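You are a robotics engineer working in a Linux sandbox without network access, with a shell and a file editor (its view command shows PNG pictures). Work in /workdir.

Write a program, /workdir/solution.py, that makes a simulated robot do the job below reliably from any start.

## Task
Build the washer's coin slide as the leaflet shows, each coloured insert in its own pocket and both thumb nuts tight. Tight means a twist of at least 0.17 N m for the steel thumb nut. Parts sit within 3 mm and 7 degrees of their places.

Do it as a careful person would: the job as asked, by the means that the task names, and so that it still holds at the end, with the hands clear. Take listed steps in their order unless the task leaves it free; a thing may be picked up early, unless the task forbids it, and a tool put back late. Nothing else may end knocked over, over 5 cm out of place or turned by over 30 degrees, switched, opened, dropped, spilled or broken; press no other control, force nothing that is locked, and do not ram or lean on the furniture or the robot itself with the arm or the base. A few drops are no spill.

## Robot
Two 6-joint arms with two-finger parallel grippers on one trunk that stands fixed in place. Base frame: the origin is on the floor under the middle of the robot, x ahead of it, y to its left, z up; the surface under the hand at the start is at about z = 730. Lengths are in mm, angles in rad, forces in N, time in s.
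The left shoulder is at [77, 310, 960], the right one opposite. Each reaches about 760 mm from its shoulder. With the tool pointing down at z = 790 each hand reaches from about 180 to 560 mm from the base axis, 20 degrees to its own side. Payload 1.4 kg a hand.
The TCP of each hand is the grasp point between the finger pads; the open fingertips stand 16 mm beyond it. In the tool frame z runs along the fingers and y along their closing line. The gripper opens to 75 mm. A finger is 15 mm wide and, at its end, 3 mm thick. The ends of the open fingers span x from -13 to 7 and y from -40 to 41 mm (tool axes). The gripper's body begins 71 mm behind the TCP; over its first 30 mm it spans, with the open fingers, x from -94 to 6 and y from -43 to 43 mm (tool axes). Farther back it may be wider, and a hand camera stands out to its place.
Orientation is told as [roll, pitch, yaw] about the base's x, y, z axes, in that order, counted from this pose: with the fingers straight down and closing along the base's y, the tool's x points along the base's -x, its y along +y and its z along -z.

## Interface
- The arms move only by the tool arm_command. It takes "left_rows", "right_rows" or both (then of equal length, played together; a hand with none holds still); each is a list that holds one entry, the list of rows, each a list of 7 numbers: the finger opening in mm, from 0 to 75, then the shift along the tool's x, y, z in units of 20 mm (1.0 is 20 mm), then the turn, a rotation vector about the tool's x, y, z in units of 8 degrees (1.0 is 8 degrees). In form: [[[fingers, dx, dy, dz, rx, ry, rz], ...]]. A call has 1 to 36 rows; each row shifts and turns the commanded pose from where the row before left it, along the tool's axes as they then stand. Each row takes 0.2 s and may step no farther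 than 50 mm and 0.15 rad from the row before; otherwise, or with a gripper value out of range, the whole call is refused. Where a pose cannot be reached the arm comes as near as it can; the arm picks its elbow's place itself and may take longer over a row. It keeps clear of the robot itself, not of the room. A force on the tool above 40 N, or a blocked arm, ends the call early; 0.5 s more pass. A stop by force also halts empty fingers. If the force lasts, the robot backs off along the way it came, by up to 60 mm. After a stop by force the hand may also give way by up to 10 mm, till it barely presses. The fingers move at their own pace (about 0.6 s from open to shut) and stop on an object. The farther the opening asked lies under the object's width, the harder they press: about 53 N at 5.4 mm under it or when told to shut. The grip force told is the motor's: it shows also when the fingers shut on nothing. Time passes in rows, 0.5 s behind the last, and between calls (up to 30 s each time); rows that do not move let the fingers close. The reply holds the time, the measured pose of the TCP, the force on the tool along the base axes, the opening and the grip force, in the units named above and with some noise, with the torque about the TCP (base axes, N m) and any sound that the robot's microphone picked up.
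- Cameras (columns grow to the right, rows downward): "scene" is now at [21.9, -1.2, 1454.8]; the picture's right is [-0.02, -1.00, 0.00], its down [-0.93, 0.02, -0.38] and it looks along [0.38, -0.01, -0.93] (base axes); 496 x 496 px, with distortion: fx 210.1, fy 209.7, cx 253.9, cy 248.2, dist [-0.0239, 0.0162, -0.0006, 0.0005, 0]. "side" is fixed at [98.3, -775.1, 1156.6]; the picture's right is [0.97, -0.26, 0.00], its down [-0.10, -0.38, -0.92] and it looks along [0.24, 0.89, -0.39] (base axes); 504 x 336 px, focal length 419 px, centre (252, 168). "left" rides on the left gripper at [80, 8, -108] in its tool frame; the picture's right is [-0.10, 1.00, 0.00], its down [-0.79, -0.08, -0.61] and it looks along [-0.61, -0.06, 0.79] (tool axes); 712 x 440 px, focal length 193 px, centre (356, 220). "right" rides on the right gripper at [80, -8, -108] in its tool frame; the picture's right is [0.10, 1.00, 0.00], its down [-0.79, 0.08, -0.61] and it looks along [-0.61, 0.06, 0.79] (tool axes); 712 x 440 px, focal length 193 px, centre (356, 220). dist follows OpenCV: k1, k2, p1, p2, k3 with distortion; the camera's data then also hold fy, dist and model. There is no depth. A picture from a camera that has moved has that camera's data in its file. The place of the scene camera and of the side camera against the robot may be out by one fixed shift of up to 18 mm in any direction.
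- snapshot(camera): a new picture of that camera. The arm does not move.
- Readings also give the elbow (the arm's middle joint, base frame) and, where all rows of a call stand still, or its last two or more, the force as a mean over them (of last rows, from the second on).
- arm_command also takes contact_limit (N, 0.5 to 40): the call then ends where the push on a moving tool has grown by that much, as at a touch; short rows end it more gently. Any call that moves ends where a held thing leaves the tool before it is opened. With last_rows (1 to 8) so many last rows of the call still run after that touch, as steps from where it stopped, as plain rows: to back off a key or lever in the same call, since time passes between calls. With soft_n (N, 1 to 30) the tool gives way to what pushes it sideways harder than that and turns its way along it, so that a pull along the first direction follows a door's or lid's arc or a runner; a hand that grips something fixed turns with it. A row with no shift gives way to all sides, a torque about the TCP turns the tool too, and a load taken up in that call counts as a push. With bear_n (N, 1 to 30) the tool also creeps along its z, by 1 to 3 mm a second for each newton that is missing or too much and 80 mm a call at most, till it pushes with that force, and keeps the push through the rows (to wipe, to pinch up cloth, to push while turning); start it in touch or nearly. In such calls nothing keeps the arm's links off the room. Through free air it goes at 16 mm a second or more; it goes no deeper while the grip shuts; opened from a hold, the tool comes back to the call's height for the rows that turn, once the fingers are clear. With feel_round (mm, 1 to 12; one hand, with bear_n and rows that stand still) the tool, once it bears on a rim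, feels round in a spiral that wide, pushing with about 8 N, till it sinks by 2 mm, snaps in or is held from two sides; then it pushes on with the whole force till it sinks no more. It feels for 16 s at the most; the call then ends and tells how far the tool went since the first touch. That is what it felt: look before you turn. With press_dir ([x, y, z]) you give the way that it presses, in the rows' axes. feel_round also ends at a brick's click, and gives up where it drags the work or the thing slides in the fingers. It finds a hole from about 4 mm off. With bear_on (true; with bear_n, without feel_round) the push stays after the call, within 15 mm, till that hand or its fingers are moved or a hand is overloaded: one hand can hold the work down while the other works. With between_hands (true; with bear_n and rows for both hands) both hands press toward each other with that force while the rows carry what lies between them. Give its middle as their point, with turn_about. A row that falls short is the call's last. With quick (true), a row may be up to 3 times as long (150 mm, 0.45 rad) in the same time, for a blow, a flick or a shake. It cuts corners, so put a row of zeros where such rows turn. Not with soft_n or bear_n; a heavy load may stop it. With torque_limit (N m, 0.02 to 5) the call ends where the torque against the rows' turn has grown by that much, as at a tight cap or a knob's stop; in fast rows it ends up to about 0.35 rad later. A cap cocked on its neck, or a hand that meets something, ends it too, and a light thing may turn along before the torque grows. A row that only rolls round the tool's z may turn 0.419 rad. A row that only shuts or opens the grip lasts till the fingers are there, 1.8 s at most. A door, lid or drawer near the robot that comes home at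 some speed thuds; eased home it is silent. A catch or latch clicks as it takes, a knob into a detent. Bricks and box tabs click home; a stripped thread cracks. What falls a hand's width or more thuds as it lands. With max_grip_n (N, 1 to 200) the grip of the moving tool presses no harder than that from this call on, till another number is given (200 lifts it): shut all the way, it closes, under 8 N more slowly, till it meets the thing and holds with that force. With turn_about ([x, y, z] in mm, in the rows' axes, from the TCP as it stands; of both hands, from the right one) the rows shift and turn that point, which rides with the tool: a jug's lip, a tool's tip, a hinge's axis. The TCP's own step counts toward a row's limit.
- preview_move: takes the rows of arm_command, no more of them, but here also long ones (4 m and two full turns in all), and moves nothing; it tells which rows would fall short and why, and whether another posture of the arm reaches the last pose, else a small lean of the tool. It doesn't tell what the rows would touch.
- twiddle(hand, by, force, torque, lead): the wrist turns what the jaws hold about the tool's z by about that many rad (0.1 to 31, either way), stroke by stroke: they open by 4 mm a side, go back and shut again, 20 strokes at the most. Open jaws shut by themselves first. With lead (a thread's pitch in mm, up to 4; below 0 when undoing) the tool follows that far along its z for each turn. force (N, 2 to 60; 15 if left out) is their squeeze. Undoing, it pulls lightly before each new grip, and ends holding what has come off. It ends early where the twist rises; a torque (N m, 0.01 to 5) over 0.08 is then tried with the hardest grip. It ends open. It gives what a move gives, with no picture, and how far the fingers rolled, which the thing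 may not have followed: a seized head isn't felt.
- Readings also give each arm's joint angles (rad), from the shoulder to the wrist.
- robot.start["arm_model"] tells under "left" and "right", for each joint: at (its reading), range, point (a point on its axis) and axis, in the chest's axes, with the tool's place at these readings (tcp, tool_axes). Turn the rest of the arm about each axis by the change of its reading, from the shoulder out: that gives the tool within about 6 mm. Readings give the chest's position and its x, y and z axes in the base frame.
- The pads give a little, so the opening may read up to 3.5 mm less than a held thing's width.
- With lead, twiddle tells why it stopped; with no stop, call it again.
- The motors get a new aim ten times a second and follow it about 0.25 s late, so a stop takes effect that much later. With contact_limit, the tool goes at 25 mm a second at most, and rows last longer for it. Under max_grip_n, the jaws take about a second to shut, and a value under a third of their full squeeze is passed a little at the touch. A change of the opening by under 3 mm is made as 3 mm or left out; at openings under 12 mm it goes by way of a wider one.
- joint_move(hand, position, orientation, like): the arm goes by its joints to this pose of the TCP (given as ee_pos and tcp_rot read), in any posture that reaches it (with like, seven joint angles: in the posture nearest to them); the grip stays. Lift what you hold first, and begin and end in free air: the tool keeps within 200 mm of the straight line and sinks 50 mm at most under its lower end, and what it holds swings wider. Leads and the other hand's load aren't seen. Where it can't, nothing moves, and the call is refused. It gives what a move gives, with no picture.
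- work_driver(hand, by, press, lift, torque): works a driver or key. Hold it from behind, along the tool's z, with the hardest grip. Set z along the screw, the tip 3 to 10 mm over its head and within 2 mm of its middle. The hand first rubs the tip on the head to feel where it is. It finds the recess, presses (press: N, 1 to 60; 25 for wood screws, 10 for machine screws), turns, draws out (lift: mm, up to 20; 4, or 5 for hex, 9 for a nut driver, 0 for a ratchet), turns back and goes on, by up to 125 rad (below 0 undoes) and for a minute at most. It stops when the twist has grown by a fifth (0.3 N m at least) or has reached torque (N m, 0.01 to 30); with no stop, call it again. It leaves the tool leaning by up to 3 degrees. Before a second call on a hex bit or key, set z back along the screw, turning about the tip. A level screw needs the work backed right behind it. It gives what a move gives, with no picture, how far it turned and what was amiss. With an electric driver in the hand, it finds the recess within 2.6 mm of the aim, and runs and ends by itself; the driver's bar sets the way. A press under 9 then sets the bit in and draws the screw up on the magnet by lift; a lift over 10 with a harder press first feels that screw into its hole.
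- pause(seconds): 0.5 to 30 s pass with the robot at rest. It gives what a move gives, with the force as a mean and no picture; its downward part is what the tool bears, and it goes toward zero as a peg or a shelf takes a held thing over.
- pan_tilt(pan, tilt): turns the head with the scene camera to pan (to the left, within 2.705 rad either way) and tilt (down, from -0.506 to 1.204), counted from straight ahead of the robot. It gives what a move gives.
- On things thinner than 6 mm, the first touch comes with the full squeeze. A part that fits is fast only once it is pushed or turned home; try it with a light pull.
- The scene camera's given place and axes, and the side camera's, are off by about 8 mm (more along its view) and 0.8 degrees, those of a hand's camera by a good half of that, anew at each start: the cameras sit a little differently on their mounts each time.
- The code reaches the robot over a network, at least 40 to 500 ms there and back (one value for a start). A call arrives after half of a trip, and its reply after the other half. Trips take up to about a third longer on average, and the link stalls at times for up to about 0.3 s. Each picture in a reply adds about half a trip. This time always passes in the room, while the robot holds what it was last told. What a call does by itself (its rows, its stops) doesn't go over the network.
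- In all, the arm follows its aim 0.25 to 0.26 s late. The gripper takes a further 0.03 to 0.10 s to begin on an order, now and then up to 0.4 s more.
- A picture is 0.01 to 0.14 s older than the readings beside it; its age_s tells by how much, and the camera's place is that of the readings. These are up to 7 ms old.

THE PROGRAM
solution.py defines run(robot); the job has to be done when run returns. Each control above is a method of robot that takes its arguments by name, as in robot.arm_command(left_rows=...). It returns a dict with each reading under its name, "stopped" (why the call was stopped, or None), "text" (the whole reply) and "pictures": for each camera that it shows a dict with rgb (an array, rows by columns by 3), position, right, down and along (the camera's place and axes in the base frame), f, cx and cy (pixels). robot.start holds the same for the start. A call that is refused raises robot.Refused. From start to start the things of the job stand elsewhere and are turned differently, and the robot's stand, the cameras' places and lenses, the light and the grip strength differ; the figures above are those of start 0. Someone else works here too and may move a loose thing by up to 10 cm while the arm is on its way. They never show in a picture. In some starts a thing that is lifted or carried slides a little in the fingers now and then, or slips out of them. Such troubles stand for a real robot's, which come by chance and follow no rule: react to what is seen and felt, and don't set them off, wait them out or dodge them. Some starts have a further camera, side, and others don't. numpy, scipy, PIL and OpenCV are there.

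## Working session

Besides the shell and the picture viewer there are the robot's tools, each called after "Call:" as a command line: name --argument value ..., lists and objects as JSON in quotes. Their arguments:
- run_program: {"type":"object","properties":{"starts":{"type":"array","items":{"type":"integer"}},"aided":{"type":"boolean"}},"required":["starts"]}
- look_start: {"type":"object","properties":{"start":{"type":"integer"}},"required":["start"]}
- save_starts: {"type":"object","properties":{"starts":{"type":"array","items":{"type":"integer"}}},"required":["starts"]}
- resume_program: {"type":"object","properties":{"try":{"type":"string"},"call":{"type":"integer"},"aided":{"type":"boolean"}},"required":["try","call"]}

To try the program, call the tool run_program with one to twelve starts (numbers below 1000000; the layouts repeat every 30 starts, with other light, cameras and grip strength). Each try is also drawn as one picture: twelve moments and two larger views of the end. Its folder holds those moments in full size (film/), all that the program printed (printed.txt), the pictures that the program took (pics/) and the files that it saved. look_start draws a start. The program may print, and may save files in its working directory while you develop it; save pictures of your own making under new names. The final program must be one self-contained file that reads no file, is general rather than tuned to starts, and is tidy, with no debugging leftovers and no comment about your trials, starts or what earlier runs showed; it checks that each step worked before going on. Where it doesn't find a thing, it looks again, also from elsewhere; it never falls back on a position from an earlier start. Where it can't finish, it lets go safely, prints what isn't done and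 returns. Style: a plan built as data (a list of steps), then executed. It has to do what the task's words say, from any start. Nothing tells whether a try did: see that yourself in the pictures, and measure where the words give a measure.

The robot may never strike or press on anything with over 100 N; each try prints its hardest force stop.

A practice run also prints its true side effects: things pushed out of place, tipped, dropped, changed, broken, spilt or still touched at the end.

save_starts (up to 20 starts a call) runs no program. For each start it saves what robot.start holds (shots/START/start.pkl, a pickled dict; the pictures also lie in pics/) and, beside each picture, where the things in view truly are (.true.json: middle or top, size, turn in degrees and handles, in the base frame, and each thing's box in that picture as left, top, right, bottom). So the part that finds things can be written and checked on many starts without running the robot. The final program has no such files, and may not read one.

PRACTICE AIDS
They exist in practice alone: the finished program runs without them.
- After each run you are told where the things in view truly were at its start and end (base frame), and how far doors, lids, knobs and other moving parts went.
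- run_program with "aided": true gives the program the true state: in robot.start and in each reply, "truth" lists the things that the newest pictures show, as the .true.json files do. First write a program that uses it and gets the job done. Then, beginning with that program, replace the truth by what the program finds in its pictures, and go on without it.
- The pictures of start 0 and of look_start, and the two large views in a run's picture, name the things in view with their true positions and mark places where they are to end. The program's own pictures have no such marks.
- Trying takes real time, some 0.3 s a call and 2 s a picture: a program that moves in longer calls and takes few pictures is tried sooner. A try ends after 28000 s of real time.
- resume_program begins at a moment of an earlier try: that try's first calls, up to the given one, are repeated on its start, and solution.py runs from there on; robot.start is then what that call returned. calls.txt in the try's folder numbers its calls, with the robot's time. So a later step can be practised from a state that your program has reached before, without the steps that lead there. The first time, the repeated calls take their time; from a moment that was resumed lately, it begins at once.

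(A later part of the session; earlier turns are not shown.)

View /workdir/v/a.png

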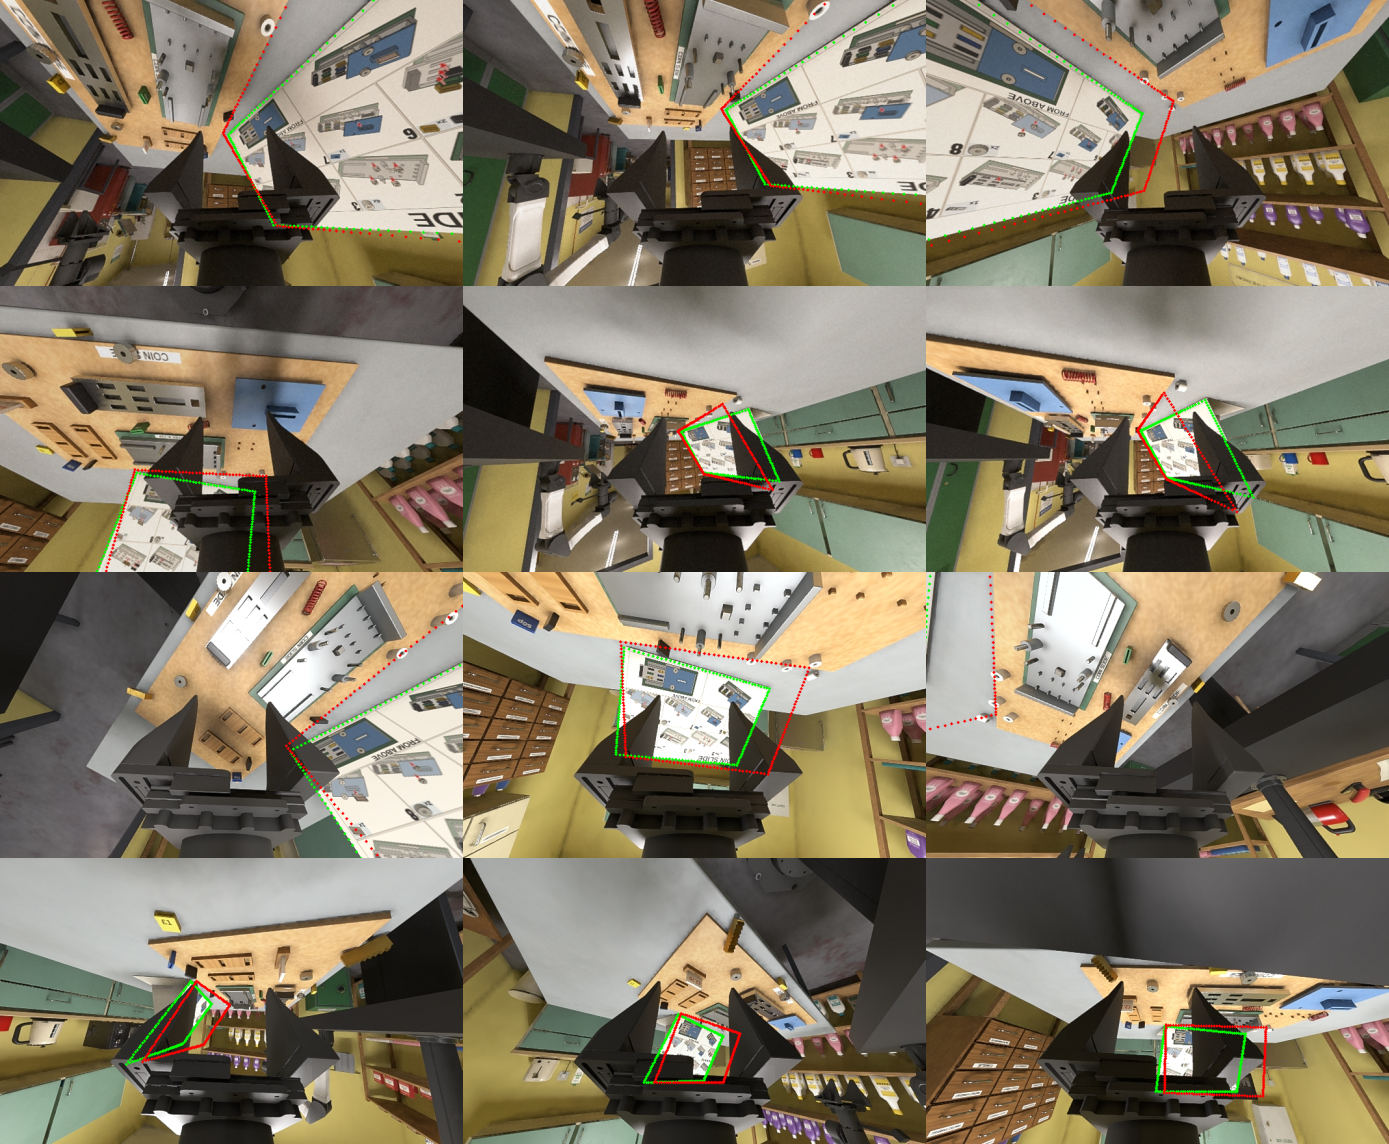

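```bash
cd /workdir && wc -l src/*.py && cat mk.sh steps.py exp_a.py && cat src/a_geom.py src/g_find.py
```

```text
   170 src/a_geom.py
   143 src/b_shape.py
   167 src/c_models.py
   137 src/c_parts.py
   295 src/d_vision.py
   312 src/e_arm.py
    59 src/f_views.py
   261 src/g_find.py
   216 src/h_bench.py
   198 src/i_plan.py
   399 src/j_work.py
    44 src/k_steps.py
    71 src/x_dev.py
  2472 total
#!/bin/bash
cd /workdir; cat src/[a-w]_*.py src/x_dev.py "$@" > solution.py; python -m py_compile solution.py
STEPS=list(range(18));LADDER=True

def ladder(b):
    nut=[p for p in b.parts if p.kind is NUT and p.built_in][-1]
    s=Screwing(b,nut);s.approach();arm=s.arm
    arm.settle(nut.T @ s.grasp, TIP * UP, np.array([1.5, 1.5, 1.5, 0.04, 0.04, 0.2]), 3)
    arm.grip(0,max_grip_n=200);start=arm.tool()
    for a in (3,6,9,12,16,20,25):
        s.turn(arm.tool(),a*DEG,6.0)
        note('LADDER',a,-twist_between(arm.tool(),start,s.axis)[5]/DEG,arm.reply['text'][-200:].replace('\n','; '),[(k,v) for k,v in arm.reply.items() if 'sound' in k or 'hear' in k])
    arm.follow([arm.q],8.0);b.let_go(arm,NUT_OPENING)
def run(robot):
    import traceback
    robot=Spy(robot);SPY.append(robot);t0=time.process_time();t1=time.time()
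    b=Builder(robot,PLAN)
    try:
        b.explore()
        note('missing',[k.name for k in b.missing()])
        for steps in (INNER_STEPS,OUTER_STEPS):
            steps=[s for s in steps if PLAN.index(s) in STEPS]
            for s in list(steps):
                try: b.carry_out(s)
                except Unfinished as e: note('UNFINISHED',e);print(e);steps.remove(s)
                note('TIME',round(time.time()-t1),round(time.process_time()-t0))
            if steps: b.complete(steps)
        if LADDER: ladder(b)
        b.park(b.active)
    except Exception: note(traceback.format_exc()[-900:]);print(NOTES[-1][-300:])
    dump(b)
    print('cpu',round(time.process_time()-t0),'real',round(time.time()-t1),'mishaps',[n for n in NOTES if 'MISHAP' in n])
import copy
import itertools
import math
from functools import lru_cache
from itertools import product

import numpy as np
import cv2
from scipy.spatial.transform import Rotation


class Mishap(Exception):
    """A part is not where it was thought to be."""


class Unfinished(Exception):
    """The job can't go on."""


def note(*words):
    pass


# ---------------------------------------------------------------- poses

DEG = math.pi / 180
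UP = np.array([0.0, 0.0, 1.0])
HOME = np.eye(4)
LEVEL = np.eye(6)[[0, 1, 5]]
TOOL_DOWN = np.diag([-1.0, 1.0, -1.0])


def rot(vector):
    return cv2.Rodrigues(np.asarray(vector, float))[0]


def rotvec(matrix):
    return Rotation.from_matrix(matrix).as_rotvec()


def rx(a):
    return rot([a, 0, 0])


def ry(a):
    return rot([0, a, 0])


def rz(a):
    return rot([0, 0, a])


def pose(position=(0, 0, 0), turn=None):
    T = np.eye(4)
    T[:3, 3] = position
    if turn is not None:
        T[:3, :3] = turn
    return T


def inv(T):
    return pose(-T[:3, :3].T @ T[:3, 3], T[:3, :3].T)


def apply(T, points):
    return np.asarray(points, float) @ T[:3, :3].T + T[:3, 3]


def nudged(T, twist, pivot):
    """T shifted by twist[:3] and turned by twist[3:] about the pivot."""
    turn = rot(twist[3:])
    return pose(turn @ (T[:3, 3] - pivot) + pivot + twist[:3], turn @ T[:3, :3])


def twist_between(T, T0, pivot):
    """The twist about the pivot that takes T0 to T."""
    D = T @ inv(T0)
    return np.r_[apply(D, pivot) - pivot, rotvec(D[:3, :3])]


def doubts(turn, shifts, turns):
    """The covariance of a twist, given as spreads along the axes of a frame."""
    frame = np.kron(np.eye(2), turn)
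    return frame @ np.diag(np.r_[shifts, turns] ** 2) @ frame.T


def unit(v):
    v = np.asarray(v, float)
    return v / (np.linalg.norm(v, axis=-1, keepdims=True) + 1e-12)


def wrap(a):
    return (a + math.pi) % (2 * math.pi) - math.pi


def tool_turn(yaw, tilt=0.0):
    """Fingers down, closing level; they lean by tilt toward the heading yaw."""
    return rz(yaw) @ ry(-tilt) @ TOOL_DOWN


# ---------------------------------------------------------------- kinematics

SIDE = {"left": 1.0, "right": -1.0}
JOINT_LOW = np.array([-2.583, -1.536, 0.035, -1.536, 0.035, -2.059])
JOINT_HIGH = np.array([3.019, 2.059, 3.054, 1.536, 3.107, 2.059])
UPPER_ARM, FOREARM, FOREARM_BEND = 264.0, math.hypot(245, 60), math.atan2(60, 245)
WRIST, WRIST_TO_TCP = 74.0, np.array([44.0, 0.0, 166.2])


def chain(hand, q):
    """Tool pose, and a point and the axis of each joint, at the joint angles q."""
    s = SIDE[hand]
    R = rz(-s * q[0])
    foot = np.array([60.0, 300.0 * s, 960.0])
    pitch_axis = R[:, 1]
    shoulder = foot + 20 * R[:, 0]
    elbow = shoulder + R @ ry(q[1]) @ [0, 0, UPPER_ARM]
    cuff = elbow + R @ ry(q[1] + q[2] - FOREARM_BEND) @ [0, 0, FOREARM]
    R = R @ ry(q[1] + q[2] + q[3])
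    wrist = cuff + WRIST * R[:, 2]
    swing_axis = -s * R[:, 0]
    R = R @ rx(-s * q[4]) @ ry(q[5])
    roll_axis = R[:, 1]
    R = R @ rx(s * math.pi / 2)
    points = np.array([foot, shoulder, elbow, cuff, wrist, wrist])
    axes = np.array([[0, 0, -s], pitch_axis, pitch_axis, pitch_axis, swing_axis, roll_axis])
    return pose(wrist + R @ WRIST_TO_TCP, R), points, axes


def forward(hand, q):
    """Tool poses at joint angles (..., 6)."""
    s, (heading, lift, elbow, cuff, swing, roll) = SIDE[hand], np.reshape(q, (-1, 6)).T
    slopes = np.array([lift, lift + elbow - FOREARM_BEND, lift + elbow + cuff])
    out, up = ([UPPER_ARM, FOREARM, WRIST] @ f(slopes) for f in (np.sin, np.cos))
    T = np.tile(HOME, (len(out), 1, 1))
    if len(T):
        T[:, :3, :3] = (Rotation.from_euler("ZYX", np.c_[-s * heading, slopes[2], -s * swing])
                        * Rotation.from_rotvec(np.outer(roll, [0, 1, 0]))).as_matrix() @ rx(s * math.pi / 2)
    wrist = np.c_[60 + (20 + out) * np.cos(heading), s * (300 - (20 + out) * np.sin(heading)), 960 + up]
    T[:, :3, 3] = wrist + T[:, :3, :3] @ WRIST_TO_TCP
    return T.reshape(np.shape(q)[:-1] + (4, 4))


def jacobian(hand, q):
    T, points, axes = chain(hand, q)
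    return np.vstack([np.cross(axes, T[:3, 3] - points).T, axes.T])


def inverse(hand, T, offsets=np.zeros(6)):
    """Joint readings for tool poses (..., 4, 4), and how far (rad) they stay inside the limits."""
    s = SIDE[hand]
    R = T[..., :3, :3]
    w = T[..., :3, 3] - R @ WRIST_TO_TCP - [60.0, 300.0 * s, 960.0]
    heading = np.arctan2(w[..., 1], w[..., 0])
    c, n = np.cos(heading)[..., None], np.sin(heading)[..., None]
    out, side, up = c * R[..., 0, :] + n * R[..., 1, :], c * R[..., 1, :] - n * R[..., 0, :], R[..., 2, :]
    pitch = np.arctan2(out[..., 2], up[..., 2]) % (2 * math.pi)
    swing = np.arccos(np.clip(-s * side[..., 2], -1, 1))
    across = np.cos(pitch)[..., None] * out - np.sin(pitch)[..., None] * up
    roll = np.arctan2(s * across[..., 1], across[..., 0])
    a = np.hypot(w[..., 0], w[..., 1]) - 20 - WRIST * np.sin(pitch)
    b = w[..., 2] - WRIST * np.cos(pitch)
    cos_bend = (a * a + b * b - UPPER_ARM ** 2 - FOREARM ** 2) / (2 * UPPER_ARM * FOREARM)
    bend = np.arccos(np.clip(cos_bend, -1, 1))
    lift = np.arctan2(a, b) - np.arctan2(FOREARM * np.sin(bend), UPPER_ARM + FOREARM * np.cos(bend))
    elbow = bend + FOREARM_BEND
    q = np.stack([-s * heading, lift, elbow, pitch - lift - elbow, swing, roll], -1) - offsets
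    room = np.minimum(q - JOINT_LOW, JOINT_HIGH - q).min(-1)
    stretch = 0.7 * (bend - np.maximum(cos_bend - 1, 0) - 0.2 - max(offsets[2], 0))
    return q, np.minimum(room, stretch)


# ---------------------------------------------------------------- finding parts

LEANS = raised(np.vstack([[0, 0]] + [circle(0, 0, angle, 16) for angle in (0.07, 0.15, 0.26, 0.42)]), 0)


def locate_leaflet(pictures):
    """Pose of the leaflet, whose paper is brighter than what lies around it."""
    corners, following = LEAFLET_OUTLINE, np.roll(LEAFLET_OUTLINE, -1, 0)
    border = np.linspace(corners, following, 14)[1:-1]
    inward = unit(np.roll(following, -1, 0) - following)

    def contrast(places, gap):
        pairs = np.array([border + gap * inward, border - gap * inward]).reshape(-1, 3)
        total, points = 0, twisted(pairs, places @ LEVEL, np.zeros(3)).reshape(len(places), 2, -1, 3)
        for picture in pictures:
            pixels = picture.project(points)
            light = np.log(pick(picture.rgb, pixels).min(-1) + 10.0)
            total += (np.clip(light[:, 0] - light[:, 1], -0.3, 0.3) * picture.shows(pixels).all(1)).sum(1)
        return total

    grid = np.array(list(product(range(100, 300, 14), range(-200, 201, 16), np.arange(-0.24, 0.25, 0.08))))
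    place = grid[contrast(grid, 12).argmax()]
    place = place + climb(lambda v: contrast(place + v, 5), [8, 10, 0.04], 8, 100)[0]
    return pose([*place[:2], 0], rz(place[2]))


def best_pictures(pictures, point, terrain, count):
    """The pictures that show a point best, from different sides."""
    lines = [sight_lines(p.pose[None], point[None], p, terrain, 110) for p in pictures]
    directions, sharpness = np.array([d[0, 0] for d, _ in lines]), np.array([s[0, 0] for _, s in lines]) ** 0.6
    chosen = []
    while len(chosen) < count and sharpness.max(initial=0) > 0:
        k = sharpness.argmax()
        chosen.append(pictures[k])
        sharpness = sharpness * np.minimum(np.linalg.norm(directions - directions[k], axis=1) / 0.6, 1)
    return chosen


def clearances(kind, T, heights):
    points = apply(T, kind.points)
    return points[:, 2] - heights[cells(points)]


def offset_from(part, T):
    """The distance and the angle by which a part lies off a pose."""
    kind = part.kind
    turns = (inv(part.T) @ T @ kind.symmetries)[:, :3, :3]
    cosines = turns[:, 2, 2] if kind.is_round else (np.trace(turns, axis1=1, axis2=2) - 1) / 2
    return np.linalg.norm(part.middle() - apply(T, kind.middle)), math.acos(np.clip(cosines.max(), -1, 1))


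def is_at(part, T):
    distance, angle = offset_from(part, T)
    return distance < 2.8 and angle < 6.5 * DEG


def apart(part, T):
    distance, angle = offset_from(part, T)
    return distance + 0.8 * part.kind.radius * angle


def levelled(kind, T):
    """The nearest pose in which the part could lie on a level surface."""
    up = T[2, :3]
    if kind.is_round:
        out = unit([up[0] + 1e-9, up[1], 0])
        options = [UP, -UP] + [rest[2, 2] * UP + math.hypot(*rest[2, :2]) * out for rest, _ in kind.rests]
    else:
        options = np.vstack([np.eye(3), -np.eye(3)])
    nearest = T[:3, :3] @ max(options, key=lambda v: v @ up)
    axis = np.cross(nearest, UP)
    return nudged(T, np.r_[0, 0, 0, unit(axis) * math.asin(np.linalg.norm(axis))], apply(T, kind.middle))


def off_edges(picture, bodies):
    """A mask of the picture that leaves out the bodies' edges."""
    mask = np.ones_like(picture.free)
    for shape, T in bodies:
        rows = shape.seen_from(apply(inv(T), picture.pose[:3, 3]))
        ends = apply(T, rows[:, None, :3] + rows[:, None, 3:6] * rows[:, None, 6:7] * [[-0.6], [0.6]])
        ends = ends[((ends - picture.pose[:3, 3]) @ picture.pose[:3, 2]).min(1) > 20]
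        cv2.polylines(mask, list(np.round(picture.project(ends)).astype(np.int32)), False, 0, 3)
    return mask


class Closeup:
    """What several pictures show around one place; poses of a kind of part are tried against them.

    seats: the poses in which such a part sits when it is built in."""

    def __init__(self, kind, pictures, point, reach, others, terrain, seats, colour_weight=0.5):
        self.kind, self.point, self.reach, self.heights = kind, point, reach, terrain.supports
        self.cuts = [picture.around(point, 0.8 * kind.radius + reach) for picture in pictures]
        self.others, self.colour_weight = others, colour_weight
        self.seats = [T for T in seats if np.linalg.norm((apply(T, kind.middle) - point)[:2]) < reach]
        self.grains = {}

    def outlines(self, T):
        outlines = (Outline(cut, self.kind.shape, T, self.others) for cut in self.cuts)
        return [outline for outline in outlines if len(outline.rows) > 3]

    def scorer(self, T, blur, outlines):
        """A function that tells how well the edges fit under twists of the pose T; blur is in mm."""
        terms, pivot, total = [], apply(T, self.kind.middle), 1e-6
        for outline in outlines:
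            cut = outline.picture
            if (cut, blur) not in self.grains:
                self.grains[cut, blur] = np.clip(cut.grain(max(blur * cut.scale, 0.8)), -1, 1)
            points, expected = outline.template(T)
            step = len(points) // 90 + 1
            terms.append((cut, points[::step], step * expected[::step].astype(np.float32).ravel()))
            total += np.linalg.norm(expected, axis=1).sum() / max(outline.share, 0.5) ** 0.5

        def score(twists):
            return sum((pick(self.grains[cut, blur], cut.project(twisted(points, twists, pivot)))
                       .reshape(len(twists), -1) @ expected for cut, points, expected in terms),
                       np.zeros(len(twists))) / total

        return score

    def tint(self, T, outlines):
        middle = apply(T, self.kind.middle)
        return np.median([np.median(o.picture.tints(o.picture.project(0.6 * apply(T, o.rows[:, :3]) + 0.4 * middle)), 0)
                          for o in outlines], 0)

    def sweep(self, rest, headings):
        """The best places and headings for a part that lies in one way, level or leaning on what is under it."""
        kind, step = self.kind, max(2.4, self.kind.radius / 12)
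        side = np.arange(-self.reach, self.reach + 0.1, step)
        shifts = np.array([[x, y, 0] for x, y in product(side, side) if math.hypot(x, y) < 1.15 * self.reach])
        found = []
        for heading in np.linspace(0, headings, int(headings * kind.radius / (2.6 * step)) + 1, endpoint=False):
            T = pose(self.point, rz(heading) @ rest) @ pose(-kind.middle)
            points = apply(T, kind.points)
            low = points[points[:, 2] < points[:, 2].min() + 3]
            low = low[::len(low) // 60 + 1]
            ground = self.heights[cells(low + shifts[:, None])] - low[:, 2]
            rises = (ground[:, None] - np.cross(LEANS[:, None], low - self.point)[..., 2]).max(2)
            level, sunk = (np.c_[shifts[:, :2], rise, 0 * shifts] for rise in (rises[:, 0], ground.mean(1)))
            leaning = np.c_[shifts[:, :2], rises.min(1), LEANS[rises.argmin(1)]]
            twists = np.vstack([level] + [x[x[:, 2] < level[:, 2] - 2] for x in (sunk, leaning)])
            T[2, 3] += twists[:, 2].mean()
            twists[:, 2] -= twists[:, 2].mean()
            scores = self.scorer(T, 0.8 * step, self.outlines(T))(twists)
            found.append((scores.max(), nudged(T, twists[scores.argmax()], apply(T, kind.middle))))
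        return sorted(found, key=lambda x: -x[0])

    def home_in(self, T, spread):
        """Improves a pose that may be off by about spread mm."""
        while spread > 1.2:
            scale = np.r_[spread, spread, 0.7 * spread, [1.2 * spread / self.kind.radius] * 3]
            score = self.scorer(T, round(0.7 * spread, 1), self.outlines(T))
            step = climb(lambda v: score(v) - 0.003 * ((v / scale) ** 2).sum(1), scale, 7, 100)[0]
            T, spread = nudged(T, step, apply(T, self.kind.middle)), spread / 2.2
        return T

    def align(self, T, doubt, widest=1.7, start=None):
        """Fits the edges; T is the expected pose and doubt its covariance."""
        pivot, prior, found = apply(T, self.kind.middle), np.linalg.inv(doubt), T if start is None else start
        for k, spread in enumerate(spreads(widest)):
            if k % 3 == 0:
                outlines = self.outlines(found)
            if not outlines:
                return Part(self.kind, T, doubt)
            H, b, _ = edge_equations([(outline, found) for outline in outlines], pivot, spread)
            found = nudged(found, np.linalg.solve(H + prior, b - prior @ twist_between(found, T, pivot)), pivot)
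        part = Part(self.kind, found, np.linalg.inv(H + prior))
        part.edge_fit, part.tint = self.scorer(found, 0.5, outlines)(np.zeros((1, 6)))[0], self.tint(found, outlines)
        part.fit = part.edge_fit * self.kind.likeness(part.tint) ** self.colour_weight
        return part

    def track(self, T, doubt, wide):
        """Fits a part that should be at T, unless it fits clearly better somewhere within a wider doubt."""
        near, root, pivot, start = self.align(T, doubt), np.linalg.cholesky(wide), apply(T, self.kind.middle), T
        for share in (1.0, 0.4):
            score = self.scorer(start, share * max(2.0, self.kind.radius / 25), self.outlines(start))
            step = climb(lambda v: score(v @ root.T) - 0.005 * (v * v).sum(1), np.full(6, share), 8, 120)[0]
            start = nudged(start, root @ step, pivot)
        far = max((self.align(T, wide, start=x) for x in (T, start)), key=lambda p: p.fit - 0.015 * apart(p, T))
        note("  track", near.fit, far.fit, twist_between(far.T, T, pivot))
        return far if far.fit > 1.2 * near.fit + 0.04 + 0.015 * min(apart(far, T), 8) else near

    def own_edge_fit(self, T):
        """How well those edges fit that would not show without the part: an empty pocket has much the same rim."""
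        outlines = self.outlines(T)
        for outline in outlines:
            pixels = outline.picture.project(apply(T, outline.rows[:, :3]))
            outline.rows = outline.rows[pick(off_edges(outline.picture, self.others), pixels, cv2.INTER_NEAREST) > 0]
        outlines = [outline for outline in outlines if len(outline.rows)]
        count = sum(len(outline.rows) for outline in outlines)
        return max(self.scorer(T, 0.5, outlines)(np.zeros((1, 6)))[0], 0) * count / (count + 8)

    def rest(self, T):
        """Fits the pose of a part that lies on something, level if the pictures agree."""
        kind = self.kind
        free = self.align(T, np.diag(np.r_[[2.0] * 3, [2.5 / kind.radius] * 3] ** 2))
        if any(offset_from(free, seat)[0] < 3 for seat in self.seats):
            free.fit *= min(1, 1.4 * self.own_edge_fit(free.T) / max(free.edge_fit, 0.01))
            return free
        level = levelled(kind, free.T)
        gaps = clearances(kind, level, self.heights)
        level[2, 3] -= gaps[gaps > -4.5].min(initial=20)
        if apart(free, level) < 5:
            flat = self.align(level, np.diag(np.r_[2, 2, 0.1, np.array([0.1, 0.1, 2.5]) / kind.radius] ** 2))
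            if flat.fit > 0.9 * free.fit:
                return flat
        gaps = clearances(kind, free.T, self.heights)
        free.fit *= 0.95 * np.mean(gaps > -2.5) ** 2 / (1 + (max(gaps.min() - 2, 0) / 3) ** 2)
        return free

    def either_way(self, part):
        """The part, or the turn of it that fits better; on the board, parts seldom stand on their heads."""
        def merit(option):
            return option.fit * (1.6 if option.T[2, 2] > 0.85 and option.middle()[2] > 4 else 1)

        return max([part] + [self.rest(part.T @ turn) for turn in self.kind.lookalikes], key=merit)

    def search(self):
        """The likeliest pose of a part here."""
        found = sorted((x for rest in self.kind.rests for x in self.sweep(*rest)[:2]), key=lambda x: -x[0])
        spread = max(2.4, self.kind.radius / 12)
        parts = [self.rest(self.home_in(T, spread)) for score, T in found[:3] if score >= 0.85 * found[0][0]]
        parts += [self.rest(seat) for seat in self.seats]
        return max(parts, key=lambda part: part.fit, default=Part(self.kind, HOME))


def loose_edges(picture, bodies, printed):
    """How densely the picture shows edges that neither the known bodies nor the printed sheets account for."""
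    unexplained = off_edges(picture, bodies)
    for outline in printed:
        fill(unexplained, picture, apply(inv(picture.pose), outline), 3)
    strength = np.linalg.norm(picture.grain(0.4), axis=2)
    picture.thin_edges = None
    return cv2.GaussianBlur(unexplained * np.clip(4 * strength - 1.8, 0, 1), (0, 0), 4)


class Clues:
    """Colours and loose edges that the pictures show just over the surfaces of a region."""

    STEP = 4.0

    def __init__(self, pictures, bounds, bodies, printed, terrain):
        axes = [np.arange(*bounds[k:k + 2], self.STEP) for k in (0, 2)]
        self.pictures, self.size = pictures, (len(axes[0]), len(axes[1]))
        self.points = raised(np.array(list(product(*axes))), 0)
        self.points[:, 2] = terrain.heights[cells(self.points)] + 7
        self.tints = np.array([p.tints(p.project(self.points)) for p in pictures])
        self.edges = np.sqrt([pick(loose_edges(p, bodies, printed), p.project(self.points)) for p in pictures])

    def places(self, kind, terrain):
        """Where a part of a kind may lie, the likeliest place first."""
        weights = np.array([sight_lines(p.pose[None], self.points, p, terrain)[1][0] for p in self.pictures]) ** 0.6
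        vacant = self.points[:, 2] > terrain.heights[cells(self.points)]
        weights *= vacant * (self.points[:, 2] < 80) / (weights.sum(0) + 0.1)
        colour, edges = (cv2.GaussianBlur((weights * x).sum(0).reshape(self.size), (0, 0), kind.radius / 3.5 / self.STEP)
                         for x in (kind.likeness(self.tints), self.edges))
        promise = colour ** (1 + (kind.radius > 50)) * edges ** 2
        peaks = np.flatnonzero((promise >= cv2.dilate(promise, np.ones((5, 5), np.uint8))) & (promise > 0))
        return self.points[peaks[np.argsort(-promise.ravel()[peaks])]]
```

```bash
cd /workdir && cat src/h_bench.py src/c_parts.py
```

```text
# ---------------------------------------------------------------- what is known of the bench

SCATTER = (-260.0, 170.0, -410.0, 380.0)
NEAR_TABLE = (-260.0, 200.0, -560.0, 540.0)
SEARCH_ORDER = [COVER, CARRIER, PLATE, BLUE, GREEN, SPRING, YELLOW, RATCHET, BLACK, ROLLER, NUT]
SURPRISE = np.diag(np.r_[[6.0] * 3, [0.012] * 3] ** 2)
LABEL_OUTLINES = [raised(rectangle(*label[:4]), label[4]) for label in LABELS]
FIXTURE_HEIGHTS = height_map([(FIXTURE, HOME)])
BARE = Terrain(FIXTURE_HEIGHTS)
UNEXPLORED = [(Shape(50.0).box(*SCATTER, 0, 45, edges=()), HOME)]
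UNEXPLORED += [(LEAFLET, pose([135, y, TABLE_Z])) for y in (-80, 80)]


def spots(bounds, step, height):
    """A grid of points at a height over the fixture."""
    points = np.array(list(product(np.arange(*bounds[:2], step), np.arange(*bounds[2:], step), [height])), float)
    points[:, 2] += FIXTURE_HEIGHTS[cells(points)]
    return points


LOG = []


def overlap(a, b):
    return any(p.kind.shape.holds(apply(inv(p.T) @ q.T, 0.7 * q.kind.points + 0.3 * q.kind.middle), -1).any()
               for p, q in ((a, b), (b, a)))


class Bench:
    """The arms, the parts and the pictures of them, all in the work frame."""

    def __init__(self, robot, plan):
        self.robot, self.plan = robot, plan
        self.arms = [Arm(robot, hand) for hand in SIDE]
        self.parts, self.phantoms, self.pictures, self.obstacles = [], [], [], UNEXPLORED
        self.active, self.base, self.printed = None, HOME, []

    def bodies(self, *left_out):
        return [(FIXTURE, HOME)] + [part.body() for part in self.parts if part.resting and part not in left_out]

    def loose(self):
        return [part for part in self.parts if not part.built_in]

    def terrain(self, *left_out):
        deck = (DECK, self.base @ pose([4, 0, 2]))
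        return Terrain(height_map(self.bodies(*left_out)[1:] + self.obstacles + [deck], FIXTURE_HEIGHTS))

    def park(self, arm):
        """Takes an arm out to its own side."""
        place = pose([230, 480 * SIDE[arm.hand], 960], tool_turn(0.8 * SIDE[arm.hand]))
        arm.travel(arm.model.base @ place, self.terrain(), 40)
        self.active = None

    def arm_for(self, point):
        return self.arms[int(apply(inv(self.base), point)[1] < 0)]

    def use(self, arm):
        """Only one arm is over the board at a time."""
        if self.active not in (None, arm):
            self.park(self.active)
        self.active = arm

    def find_board(self, data):
        board, agreement = locate_board(Picture(data))
        self.base = inv(board)
        for arm in self.arms:
            arm.model = Calibration(arm.hand, board)
        return agreement

    def localise(self, arm, picture, caution=2.0):
        """Fits a picture's camera to the fixture, and lets the arm's calibration learn from it."""
        expected, doubt = arm.model.expect(picture.stance)
        gripper = [(gripper_shape(picture.opening), inv(arm.model.mount))]
        picture.mask(gripper + ([(arm.held.kind.shape, arm.held.in_view)] if arm.held else []), 4)
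        best = 0.3, expected, None
        for handicap, wide in ((0, caution * doubt), (0.08, caution * doubt + SURPRISE)):
            picture.pose = expected
            rough_camera_pose(picture, wide)
            H, b, fit = align_camera(picture, [(FIXTURE, HOME)], self.bodies()[1:], expected, wide)
            best = max(best, (fit - handicap, picture.pose, (H, b)), key=lambda x: x[0])
            if fit > 0.85 * arm.usual_fit:
                break
        (picture.fit, picture.pose, equations), picture.thin_edges = best, None
        picture.mask(gripper, 2)
        if equations:
            arm.model.learn(picture, *equations)

    def tour(self, arm, views):
        self.use(arm)
        terrain, pictures, arm.opening = self.terrain(), [], FULL_OPENING
        for view in views:
            arm.travel(view, terrain, 30)
            pictures.append(arm.snapshot())
        return pictures

    def calibrate(self, arm):
        """Shows the fixture to an arm's camera from several postures."""
        features = np.vstack([spots(PLINTH, 35, 3), spots(BOARD, 110, 3)])
        pictures = []
        for lowest in (165, 190, 150):
            pictures += self.tour(arm, choose_views(arm, self.terrain(), features, None, 5, lowest))
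            twist, H, _ = locate_fingers(pictures, CAMERA_MOUNT[arm.hand], FULL_OPENING)
            for _ in range(3):
                arm.model = Calibration(arm.hand, arm.model.board, (twist, H))
                for k in RANDOM.permutation(len(pictures)):
                    self.localise(arm, pictures[k], 3.0)
                fits = np.sort([picture.fit for picture in pictures])
                if fits[len(fits) // 4] > 0.45:
                    arm.usual_fit = np.median(fits)
                    return pictures
        raise Unfinished("the %s hand's camera did not recognise the housing" % arm.hand)

    def undone(self, steps):
        return [step for step in steps if not any(part.built_in is step for part in self.parts)]

    def seats(self, kind):
        return [T for step in self.undone(self.plan) if step.kind is kind for T in step.seats(self.parts)]

    def missing(self):
        missing = sorted((step.kind for step in self.plan), key=SEARCH_ORDER.index)
        for part in self.parts:
            missing.remove(part.kind)
        return missing

    def admit(self, found, least):
        """Takes the best of the found parts for those that are missing."""
        for part in sorted(found, key=lambda p: -p.fit):
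            doubted = sum(kind is part.kind and np.linalg.norm(point - part.middle()) < 10 for kind, point in self.phantoms)
            clash = any(overlap(part, other) for other in self.loose())
            if part.kind in self.missing() and part.fit > least + 0.1 * doubted and not clash:
                part.certain = part.fit > 0.33 and (part.T[2, 2] > 0.99 or not part.kind.lookalikes)
                self.parts.append(part)

    def discover(self, bounds, pictures, hints):
        """Searches a region of the pictures for the parts that are missing, more thoroughly the second time."""
        found = []
        for printed, reach, spare in ((self.printed + LABEL_OUTLINES, 16, 7), (self.printed, 23, 16)):
            wanted, clues = self.missing(), None
            for kind in dict.fromkeys(wanted):
                terrain = self.terrain()
                clues = clues or Clues(pictures, bounds, self.bodies(), printed, terrain)
                places = [point for other, point in hints if other is kind] + list(clues.places(kind, terrain))
                for k, point in enumerate(places[:wanted.count(kind) + spare]):
                    closeup = Closeup(kind, best_pictures(pictures, point, terrain, 6), point,
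                                      reach * max(1, kind.radius / 40), self.bodies(), terrain, self.seats(kind))
                    part = closeup.search()
                    if part.fit > 0.1:
                        found.append(closeup.either_way(part))
                    LOG.append((kind, point, k, part))
                    self.admit([p for p in found if p.kind is kind], max(0.42 - 0.025 * k, 0.3))
                    if kind not in self.missing():
                        break
                if kind.weight:
                    clues = None
            self.admit(found, 0.25)
        self.admit(found, 0.15)

    def survey(self, arm, points, known, count, lowest):
        """New pictures of the points, from places that add to the known pictures."""
        pictures = self.tour(arm, choose_views(arm, self.terrain(), points, known, count, lowest))
        for picture in pictures:
            self.localise(arm, picture)
        return pictures

    def balance_colours(self, arm, pictures):
        """Colours are judged against the board's wood, as the same camera shows it."""
        points = spots(BOARD, 12, 0)
        points = points[~inside(points, PLINTH, -10)]
        arm.wood += np.median(np.vstack([p.tints(p.project(points)[p.shows(p.project(points))]) for p in pictures]), 0)

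    def explore(self):
        """Finds the board, calibrates the arms and looks for the parts."""
        self.find_board(self.robot.start["pictures"]["scene"])
        for arm in self.arms:
            self.park(arm)
        self.find_board(self.robot.snapshot(camera="scene")["pictures"]["scene"])
        for arm in self.arms:
            pictures, points = self.calibrate(arm), spots(SCATTER, 30, 12)
            points = points[points[:, 1] * SIDE[arm.hand] > -60]
            pictures += self.survey(arm, points, self.pictures + pictures, 7, 105)
            for picture in pictures:
                self.localise(arm, picture)
            self.balance_colours(arm, pictures)
            self.pictures += pictures
        self.base = pose(sum(arm.model.errors[:3] for arm in self.arms) * [1 / 3, 1 / 2, 0]) @ self.base
        leaflet = locate_leaflet(self.pictures)
        self.obstacles = [(LEAFLET, leaflet)]
        self.printed += [apply(leaflet, LEAFLET.solids[0][1]), apply(self.base, DECK.solids[0][1]),
                         raised(rectangle(-600, TABLE[0], -900, 900), TABLE_Z)]
        self.discover(SCATTER, self.pictures, [(PLATE, np.r_[HOLDER, 21])])

    def audit(self, pictures):
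        """Forgets the loose parts that new pictures show to be gone."""
        for part in self.loose():
            near = [p for p in pictures if np.linalg.norm(p.pose[:3, 3] - part.middle()) < 240]
            closeup = Closeup(part.kind, best_pictures(near, part.middle(), BARE, 4), part.middle(), 8,
                              self.bodies(part), BARE, [])
            if sum(outline.share for outline in closeup.outlines(part.T)) > 0.8:
                if closeup.align(part.T, doubts(np.eye(3), [1] * 3, [1 / part.kind.radius] * 3)).fit < 0.35 * part.fit:
                    note("gone", part.kind.name, part.middle())
                    self.parts.remove(part)

    def search_region(self, bounds):
        """Looks at a region afresh, for the parts that are missing."""
        points, pictures = spots(bounds, 25, 12), []
        sides, lowest = apply(inv(self.base), points)[:, 1], 88 + 0.4 * max(kind.radius for kind in self.missing())
        for arm in sorted(self.arms, key=lambda arm: arm is not self.active):
            own = points[sides * SIDE[arm.hand] > -60]
            if (sides * SIDE[arm.hand] > 0).mean() > 0.25:
                pictures += self.survey(arm, own, pictures, 3 + len(own) // 60, lowest)
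        self.audit(pictures)
        seats = [(kind, apply(T, kind.middle)) for kind in set(self.missing()) for T in self.seats(kind)]
        self.discover(bounds, pictures, [(kind, point) for kind, point in seats if inside(point, bounds)])
        note("searched", np.array(bounds), [k.name for k in self.missing()])


# ---------------------------------------------------------------- the parts
# A part's frame has its origin under its middle, and z up as it is built in; round parts have z along their axis.

QUARTER = math.pi / 2


class Kind:
    """A sort of part.

    tint: mean and spread of its redness, blueness and brightness against the board's wood.
    rests: the ways in which it lies, each with the range of headings that look different.
    grips: pairs of faces to hold it by: the axis across them, their block, and points for the pads to aim at.
    flips: half turns that change nothing. lookalikes: turns that change little.
    weight: in N, where it counts, with the x of the point of balance."""

    def __init__(self, name, shape, tint, rests, grips, flips=(), lookalikes=(), weight=(0, 0), is_round=False,
                 middle=None):
        self.name, self.shape, self.tint, self.rests = name, shape, np.reshape(tint, (2, 3)), rests
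        self.grips, (self.weight, self.balance), self.is_round = grips, weight, is_round
        self.points = shape.skin()
        self.middle = (self.points.min(0) + self.points.max(0)) / 2 if middle is None else middle
        self.radius = np.linalg.norm(self.points - self.middle, axis=1).max()
        self.lookalikes = [self.about_middle(turn) for turn in lookalikes]
        spins = np.arange(24 if is_round else 1) * 15 * DEG
        self.symmetries = np.array([self.about_middle(turn @ rz(a)) for turn in (np.eye(3), *flips) for a in spins])

    def about_middle(self, turn):
        return pose(self.middle - turn @ self.middle, turn)

    def likeness(self, tints):
        """From 0 to 1: how well tints (..., 3) agree with the kind's."""
        return 1 / (1 + (((tints - self.tint[0]) / self.tint[1]) ** 2).sum(-1) / 6) ** 2


class Part:
    """One part, where it is, and how sure that is (the covariance of a twist about its middle).

    origin: where it was last taken from. in_view: its pose in the camera's axes while it is held.
    built_in: the step that it has served."""

    def __init__(self, kind, T, doubt=None, fit=0.0):
        self.kind, self.T, self.doubt, self.fit, self.edge_fit = kind, T, doubt, fit, fit
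        self.resting, self.certain, self.inspected = True, False, False
        self.origin, self.in_view, self.built_in = T, None, None

    def body(self):
        return self.kind.shape, self.T

    def middle(self):
        return apply(self.T, self.kind.middle)


def roller_shape():
    return Shape(2.5).post(0, 0, 9, 0, 18).ring(0, 0, 3.7, 18).ring(0, 0, 3.7, 0, -1)


def carrier_shape():
    shape = Shape(3.5).box(-101, 101, -29, 29, 0, 12.8, chamfer=1.5).box(87.8, 101, -23.1, 23.1, 12.8, 33.6)
    shape.rim(-90.8, -77.1, -7, 7, 12.8).rim(-67, -15, -6.64, 6.64, 12.8)
    for x, y in product((7, 53), (-19, 0, 19)):
        shape.rim(x - 13.5, x + 13.5, y - 4.6, y + 4.6, 12.8)
    return shape


def ratchet_shape():
    """Of the teeth's ridges, only the outer two stand out in a picture."""
    shape = Shape(2.5).box(-25.5, 25.5, -6, 6, 0, 18, chamfer=1.5, edges=("low", "side"))
    for side, (x, z) in product((-1, 1), ((25.5, 18), (21, 21))):
        shape.line(np.array([side * x, -6, z]), np.array([side * x, 6, z]), UP, np.array([side, 0, 0]))
    for x in range(-21, 22, 6):
        ends = [np.array([[x - 3, y, 18], [x, y, 21], [x + 3, y, 18]], float) for y in (-6, 6)]
        shape.solid(*ends, ())
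        for end, k in product(ends, (0, 2)):
            shape.line(end[k], end[1], unit([0, end[0, 1], 0]), unit([k - 1, 0, 1]))
    return shape


def insert_shape(slotted):
    shape = Shape(2.0).box(-13, 13, -4, 4, 0, 27, chamfer=1.5)
    return shape.rim(-11.5, 11.5, -2, 2, 27) if slotted else shape


def cover_shape():
    shape = Shape(4.0).box(-71, 71, -50, 50, 0, 6).box(-39, 12.8, -8, 8, 6, 26).rim(-35.1, 8.9, -3.05, 3.05, 26)
    return shape.ring(26, 40, 3.75, 6).ring(26, -40, 3.75, 6)


def nut_shape():
    shape = Shape(2.5).post(0, 0, 7, 0, 5.6).post(0, 0, 12.3, 5.6, 16.3).ring(0, 0, 2.6, 16.3).ring(0, 0, 2.6, 0, -1)
    for rib in raised(circle(0, 0, 12.3, 10), 0):
        shape.line(rib + 5.6 * UP, rib + 16.3 * UP, unit(rib), unit(rib), 0)
    return shape


def along(axis, *places):
    return [place * np.eye(3)[axis] for place in places]


UPRIGHT, ON_FACE, ON_SIDE, ON_HEAD = np.eye(3), rx(QUARTER), ry(QUARTER), rx(math.pi)
HALF_TURN = [rz(math.pi)]
QUARTER_TURNS = [ry(k * QUARTER) for k in (1, 2, 3)]
INSERT_BLOCK, PLATE_BLOCK = (-13, 13, -4, 4, 1.5, 27), (-21.5, 21.5, -2.5, 2.5, 0, 42)

ROLLER = Kind("guide roller", roller_shape(), [-0.15, 0.25, 0.0, 0.06, 0.08, 0.2], [(UPRIGHT, 0), (ON_SIDE, math.pi)],
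              [(1, (-3.5, 3.5, -9, 9, 0, 18), along(2, 9, 12)), (2, (-7, 7, -7, 7, 0, 18), along(2, 9))],
              flips=[ON_HEAD], is_round=True)
CARRIER = Kind("coin carrier", carrier_shape(), [-0.16, 0.2, -0.3, 0.1, 0.15, 0.5], [(UPRIGHT, 2 * math.pi)],
               [(0, (87.8, 101, -23.1, 23.1, 12.8, 33.6), [(94.4, y, 21) for y in (0, 4, -4)]),
                (1, (-101, 101, -29, 29, 1.5, 12.8), [(x, 0, 6) for x in (10, 14, 6, 18, 2)])],
               lookalikes=HALF_TURN, weight=(1.9, 12))
RATCHET = Kind("ratchet bar", ratchet_shape(), [0.08, -0.45, -0.65, 0.1, 0.18, 0.38],
               [(UPRIGHT, math.pi), (ON_FACE, 2 * math.pi)],
               [(axis, (-25.5, 25.5, -6, 6, 1.5, 18.5), along(2, 11, 15, 7)) for axis in (1, 0)],
               flips=HALF_TURN, lookalikes=[ON_HEAD])
SPRING = Kind("return spring", Shape(2.5).post(0, 0, 7.5, 0, 43), [0.5, 0.14, -0.9, 0.2, 0.15, 0.3], [(ON_SIDE, math.pi)],
              [(1, (-3.5, 3.5, -7.5, 7.5, 0, 43), along(2, 21.5, 26, 32)),
               (2, (-6, 6, -6, 6, 0, 43), [(0, 0, 21.5), (3.5, 0, 21.5)])],
              flips=[ON_HEAD], is_round=True)
YELLOW, BLUE, GREEN, BLACK = (
    Kind(name + " insert", insert_shape(name != "black"), tint, [(UPRIGHT, math.pi), (ON_FACE, QUARTER)],
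         [(0, INSERT_BLOCK, along(2, 19, 14, 23)), (1, INSERT_BLOCK, along(2, 19, 14, 23)),
          (2, (-13, 13, -4, 4, 0, 27), along(2, 13.5))], flips=HALF_TURN, lookalikes=QUARTER_TURNS)
    for name, tint in (("yellow", [0.05, -0.8, -0.4, 0.1, 0.2, 0.35]), ("blue", [-0.33, 0.65, -0.8, 0.15, 0.17, 0.35]),
                       ("green", [-0.6, -0.14, -0.55, 0.15, 0.15, 0.35]),
                       ("black", [-0.06, 0.12, -1.15, 0.11, 0.14, 0.35])))
COVER = Kind("chute cover", cover_shape(), [-0.44, 0.55, -0.1, 0.1, 0.1, 0.3], [(UPRIGHT, 2 * math.pi)],
             [(0, (-39, 12.8, -8, 8, 6, 26), [(-13.1, 0, 16)]), (1, (-39, 12.8, -8, 8, 6, 26), [(-2, 0, 16)])],
             lookalikes=HALF_TURN, weight=(1.3, -2))
NUT = Kind("thumb nut", nut_shape(), [-0.11, 0.18, -0.42, 0.11, 0.18, 0.45],
           [(UPRIGHT, 0), (ON_HEAD, 0), (ON_SIDE, 2 * math.pi), (ry(46.6 * DEG), 2 * math.pi)],
           [(1, (-4.5, 4.5, -12.3, 12.3, 5.6, 16.3), along(2, 11)), (2, (-5, 5, -5, 5, 0, 16.3), along(2, 8.15))],
           lookalikes=[ON_HEAD], is_round=True, middle=11 * UP)
PLATE = Kind("price plate", Shape(2.5).box(*PLATE_BLOCK), [-0.05, 0.14, -0.15, 0.1, 0.12, 0.3],
             [(rz(-math.pi), math.pi), (ON_FACE, QUARTER)], [(axis, PLATE_BLOCK, along(2, 30, 35)) for axis in (0, 1)],
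             lookalikes=QUARTER_TURNS)
```

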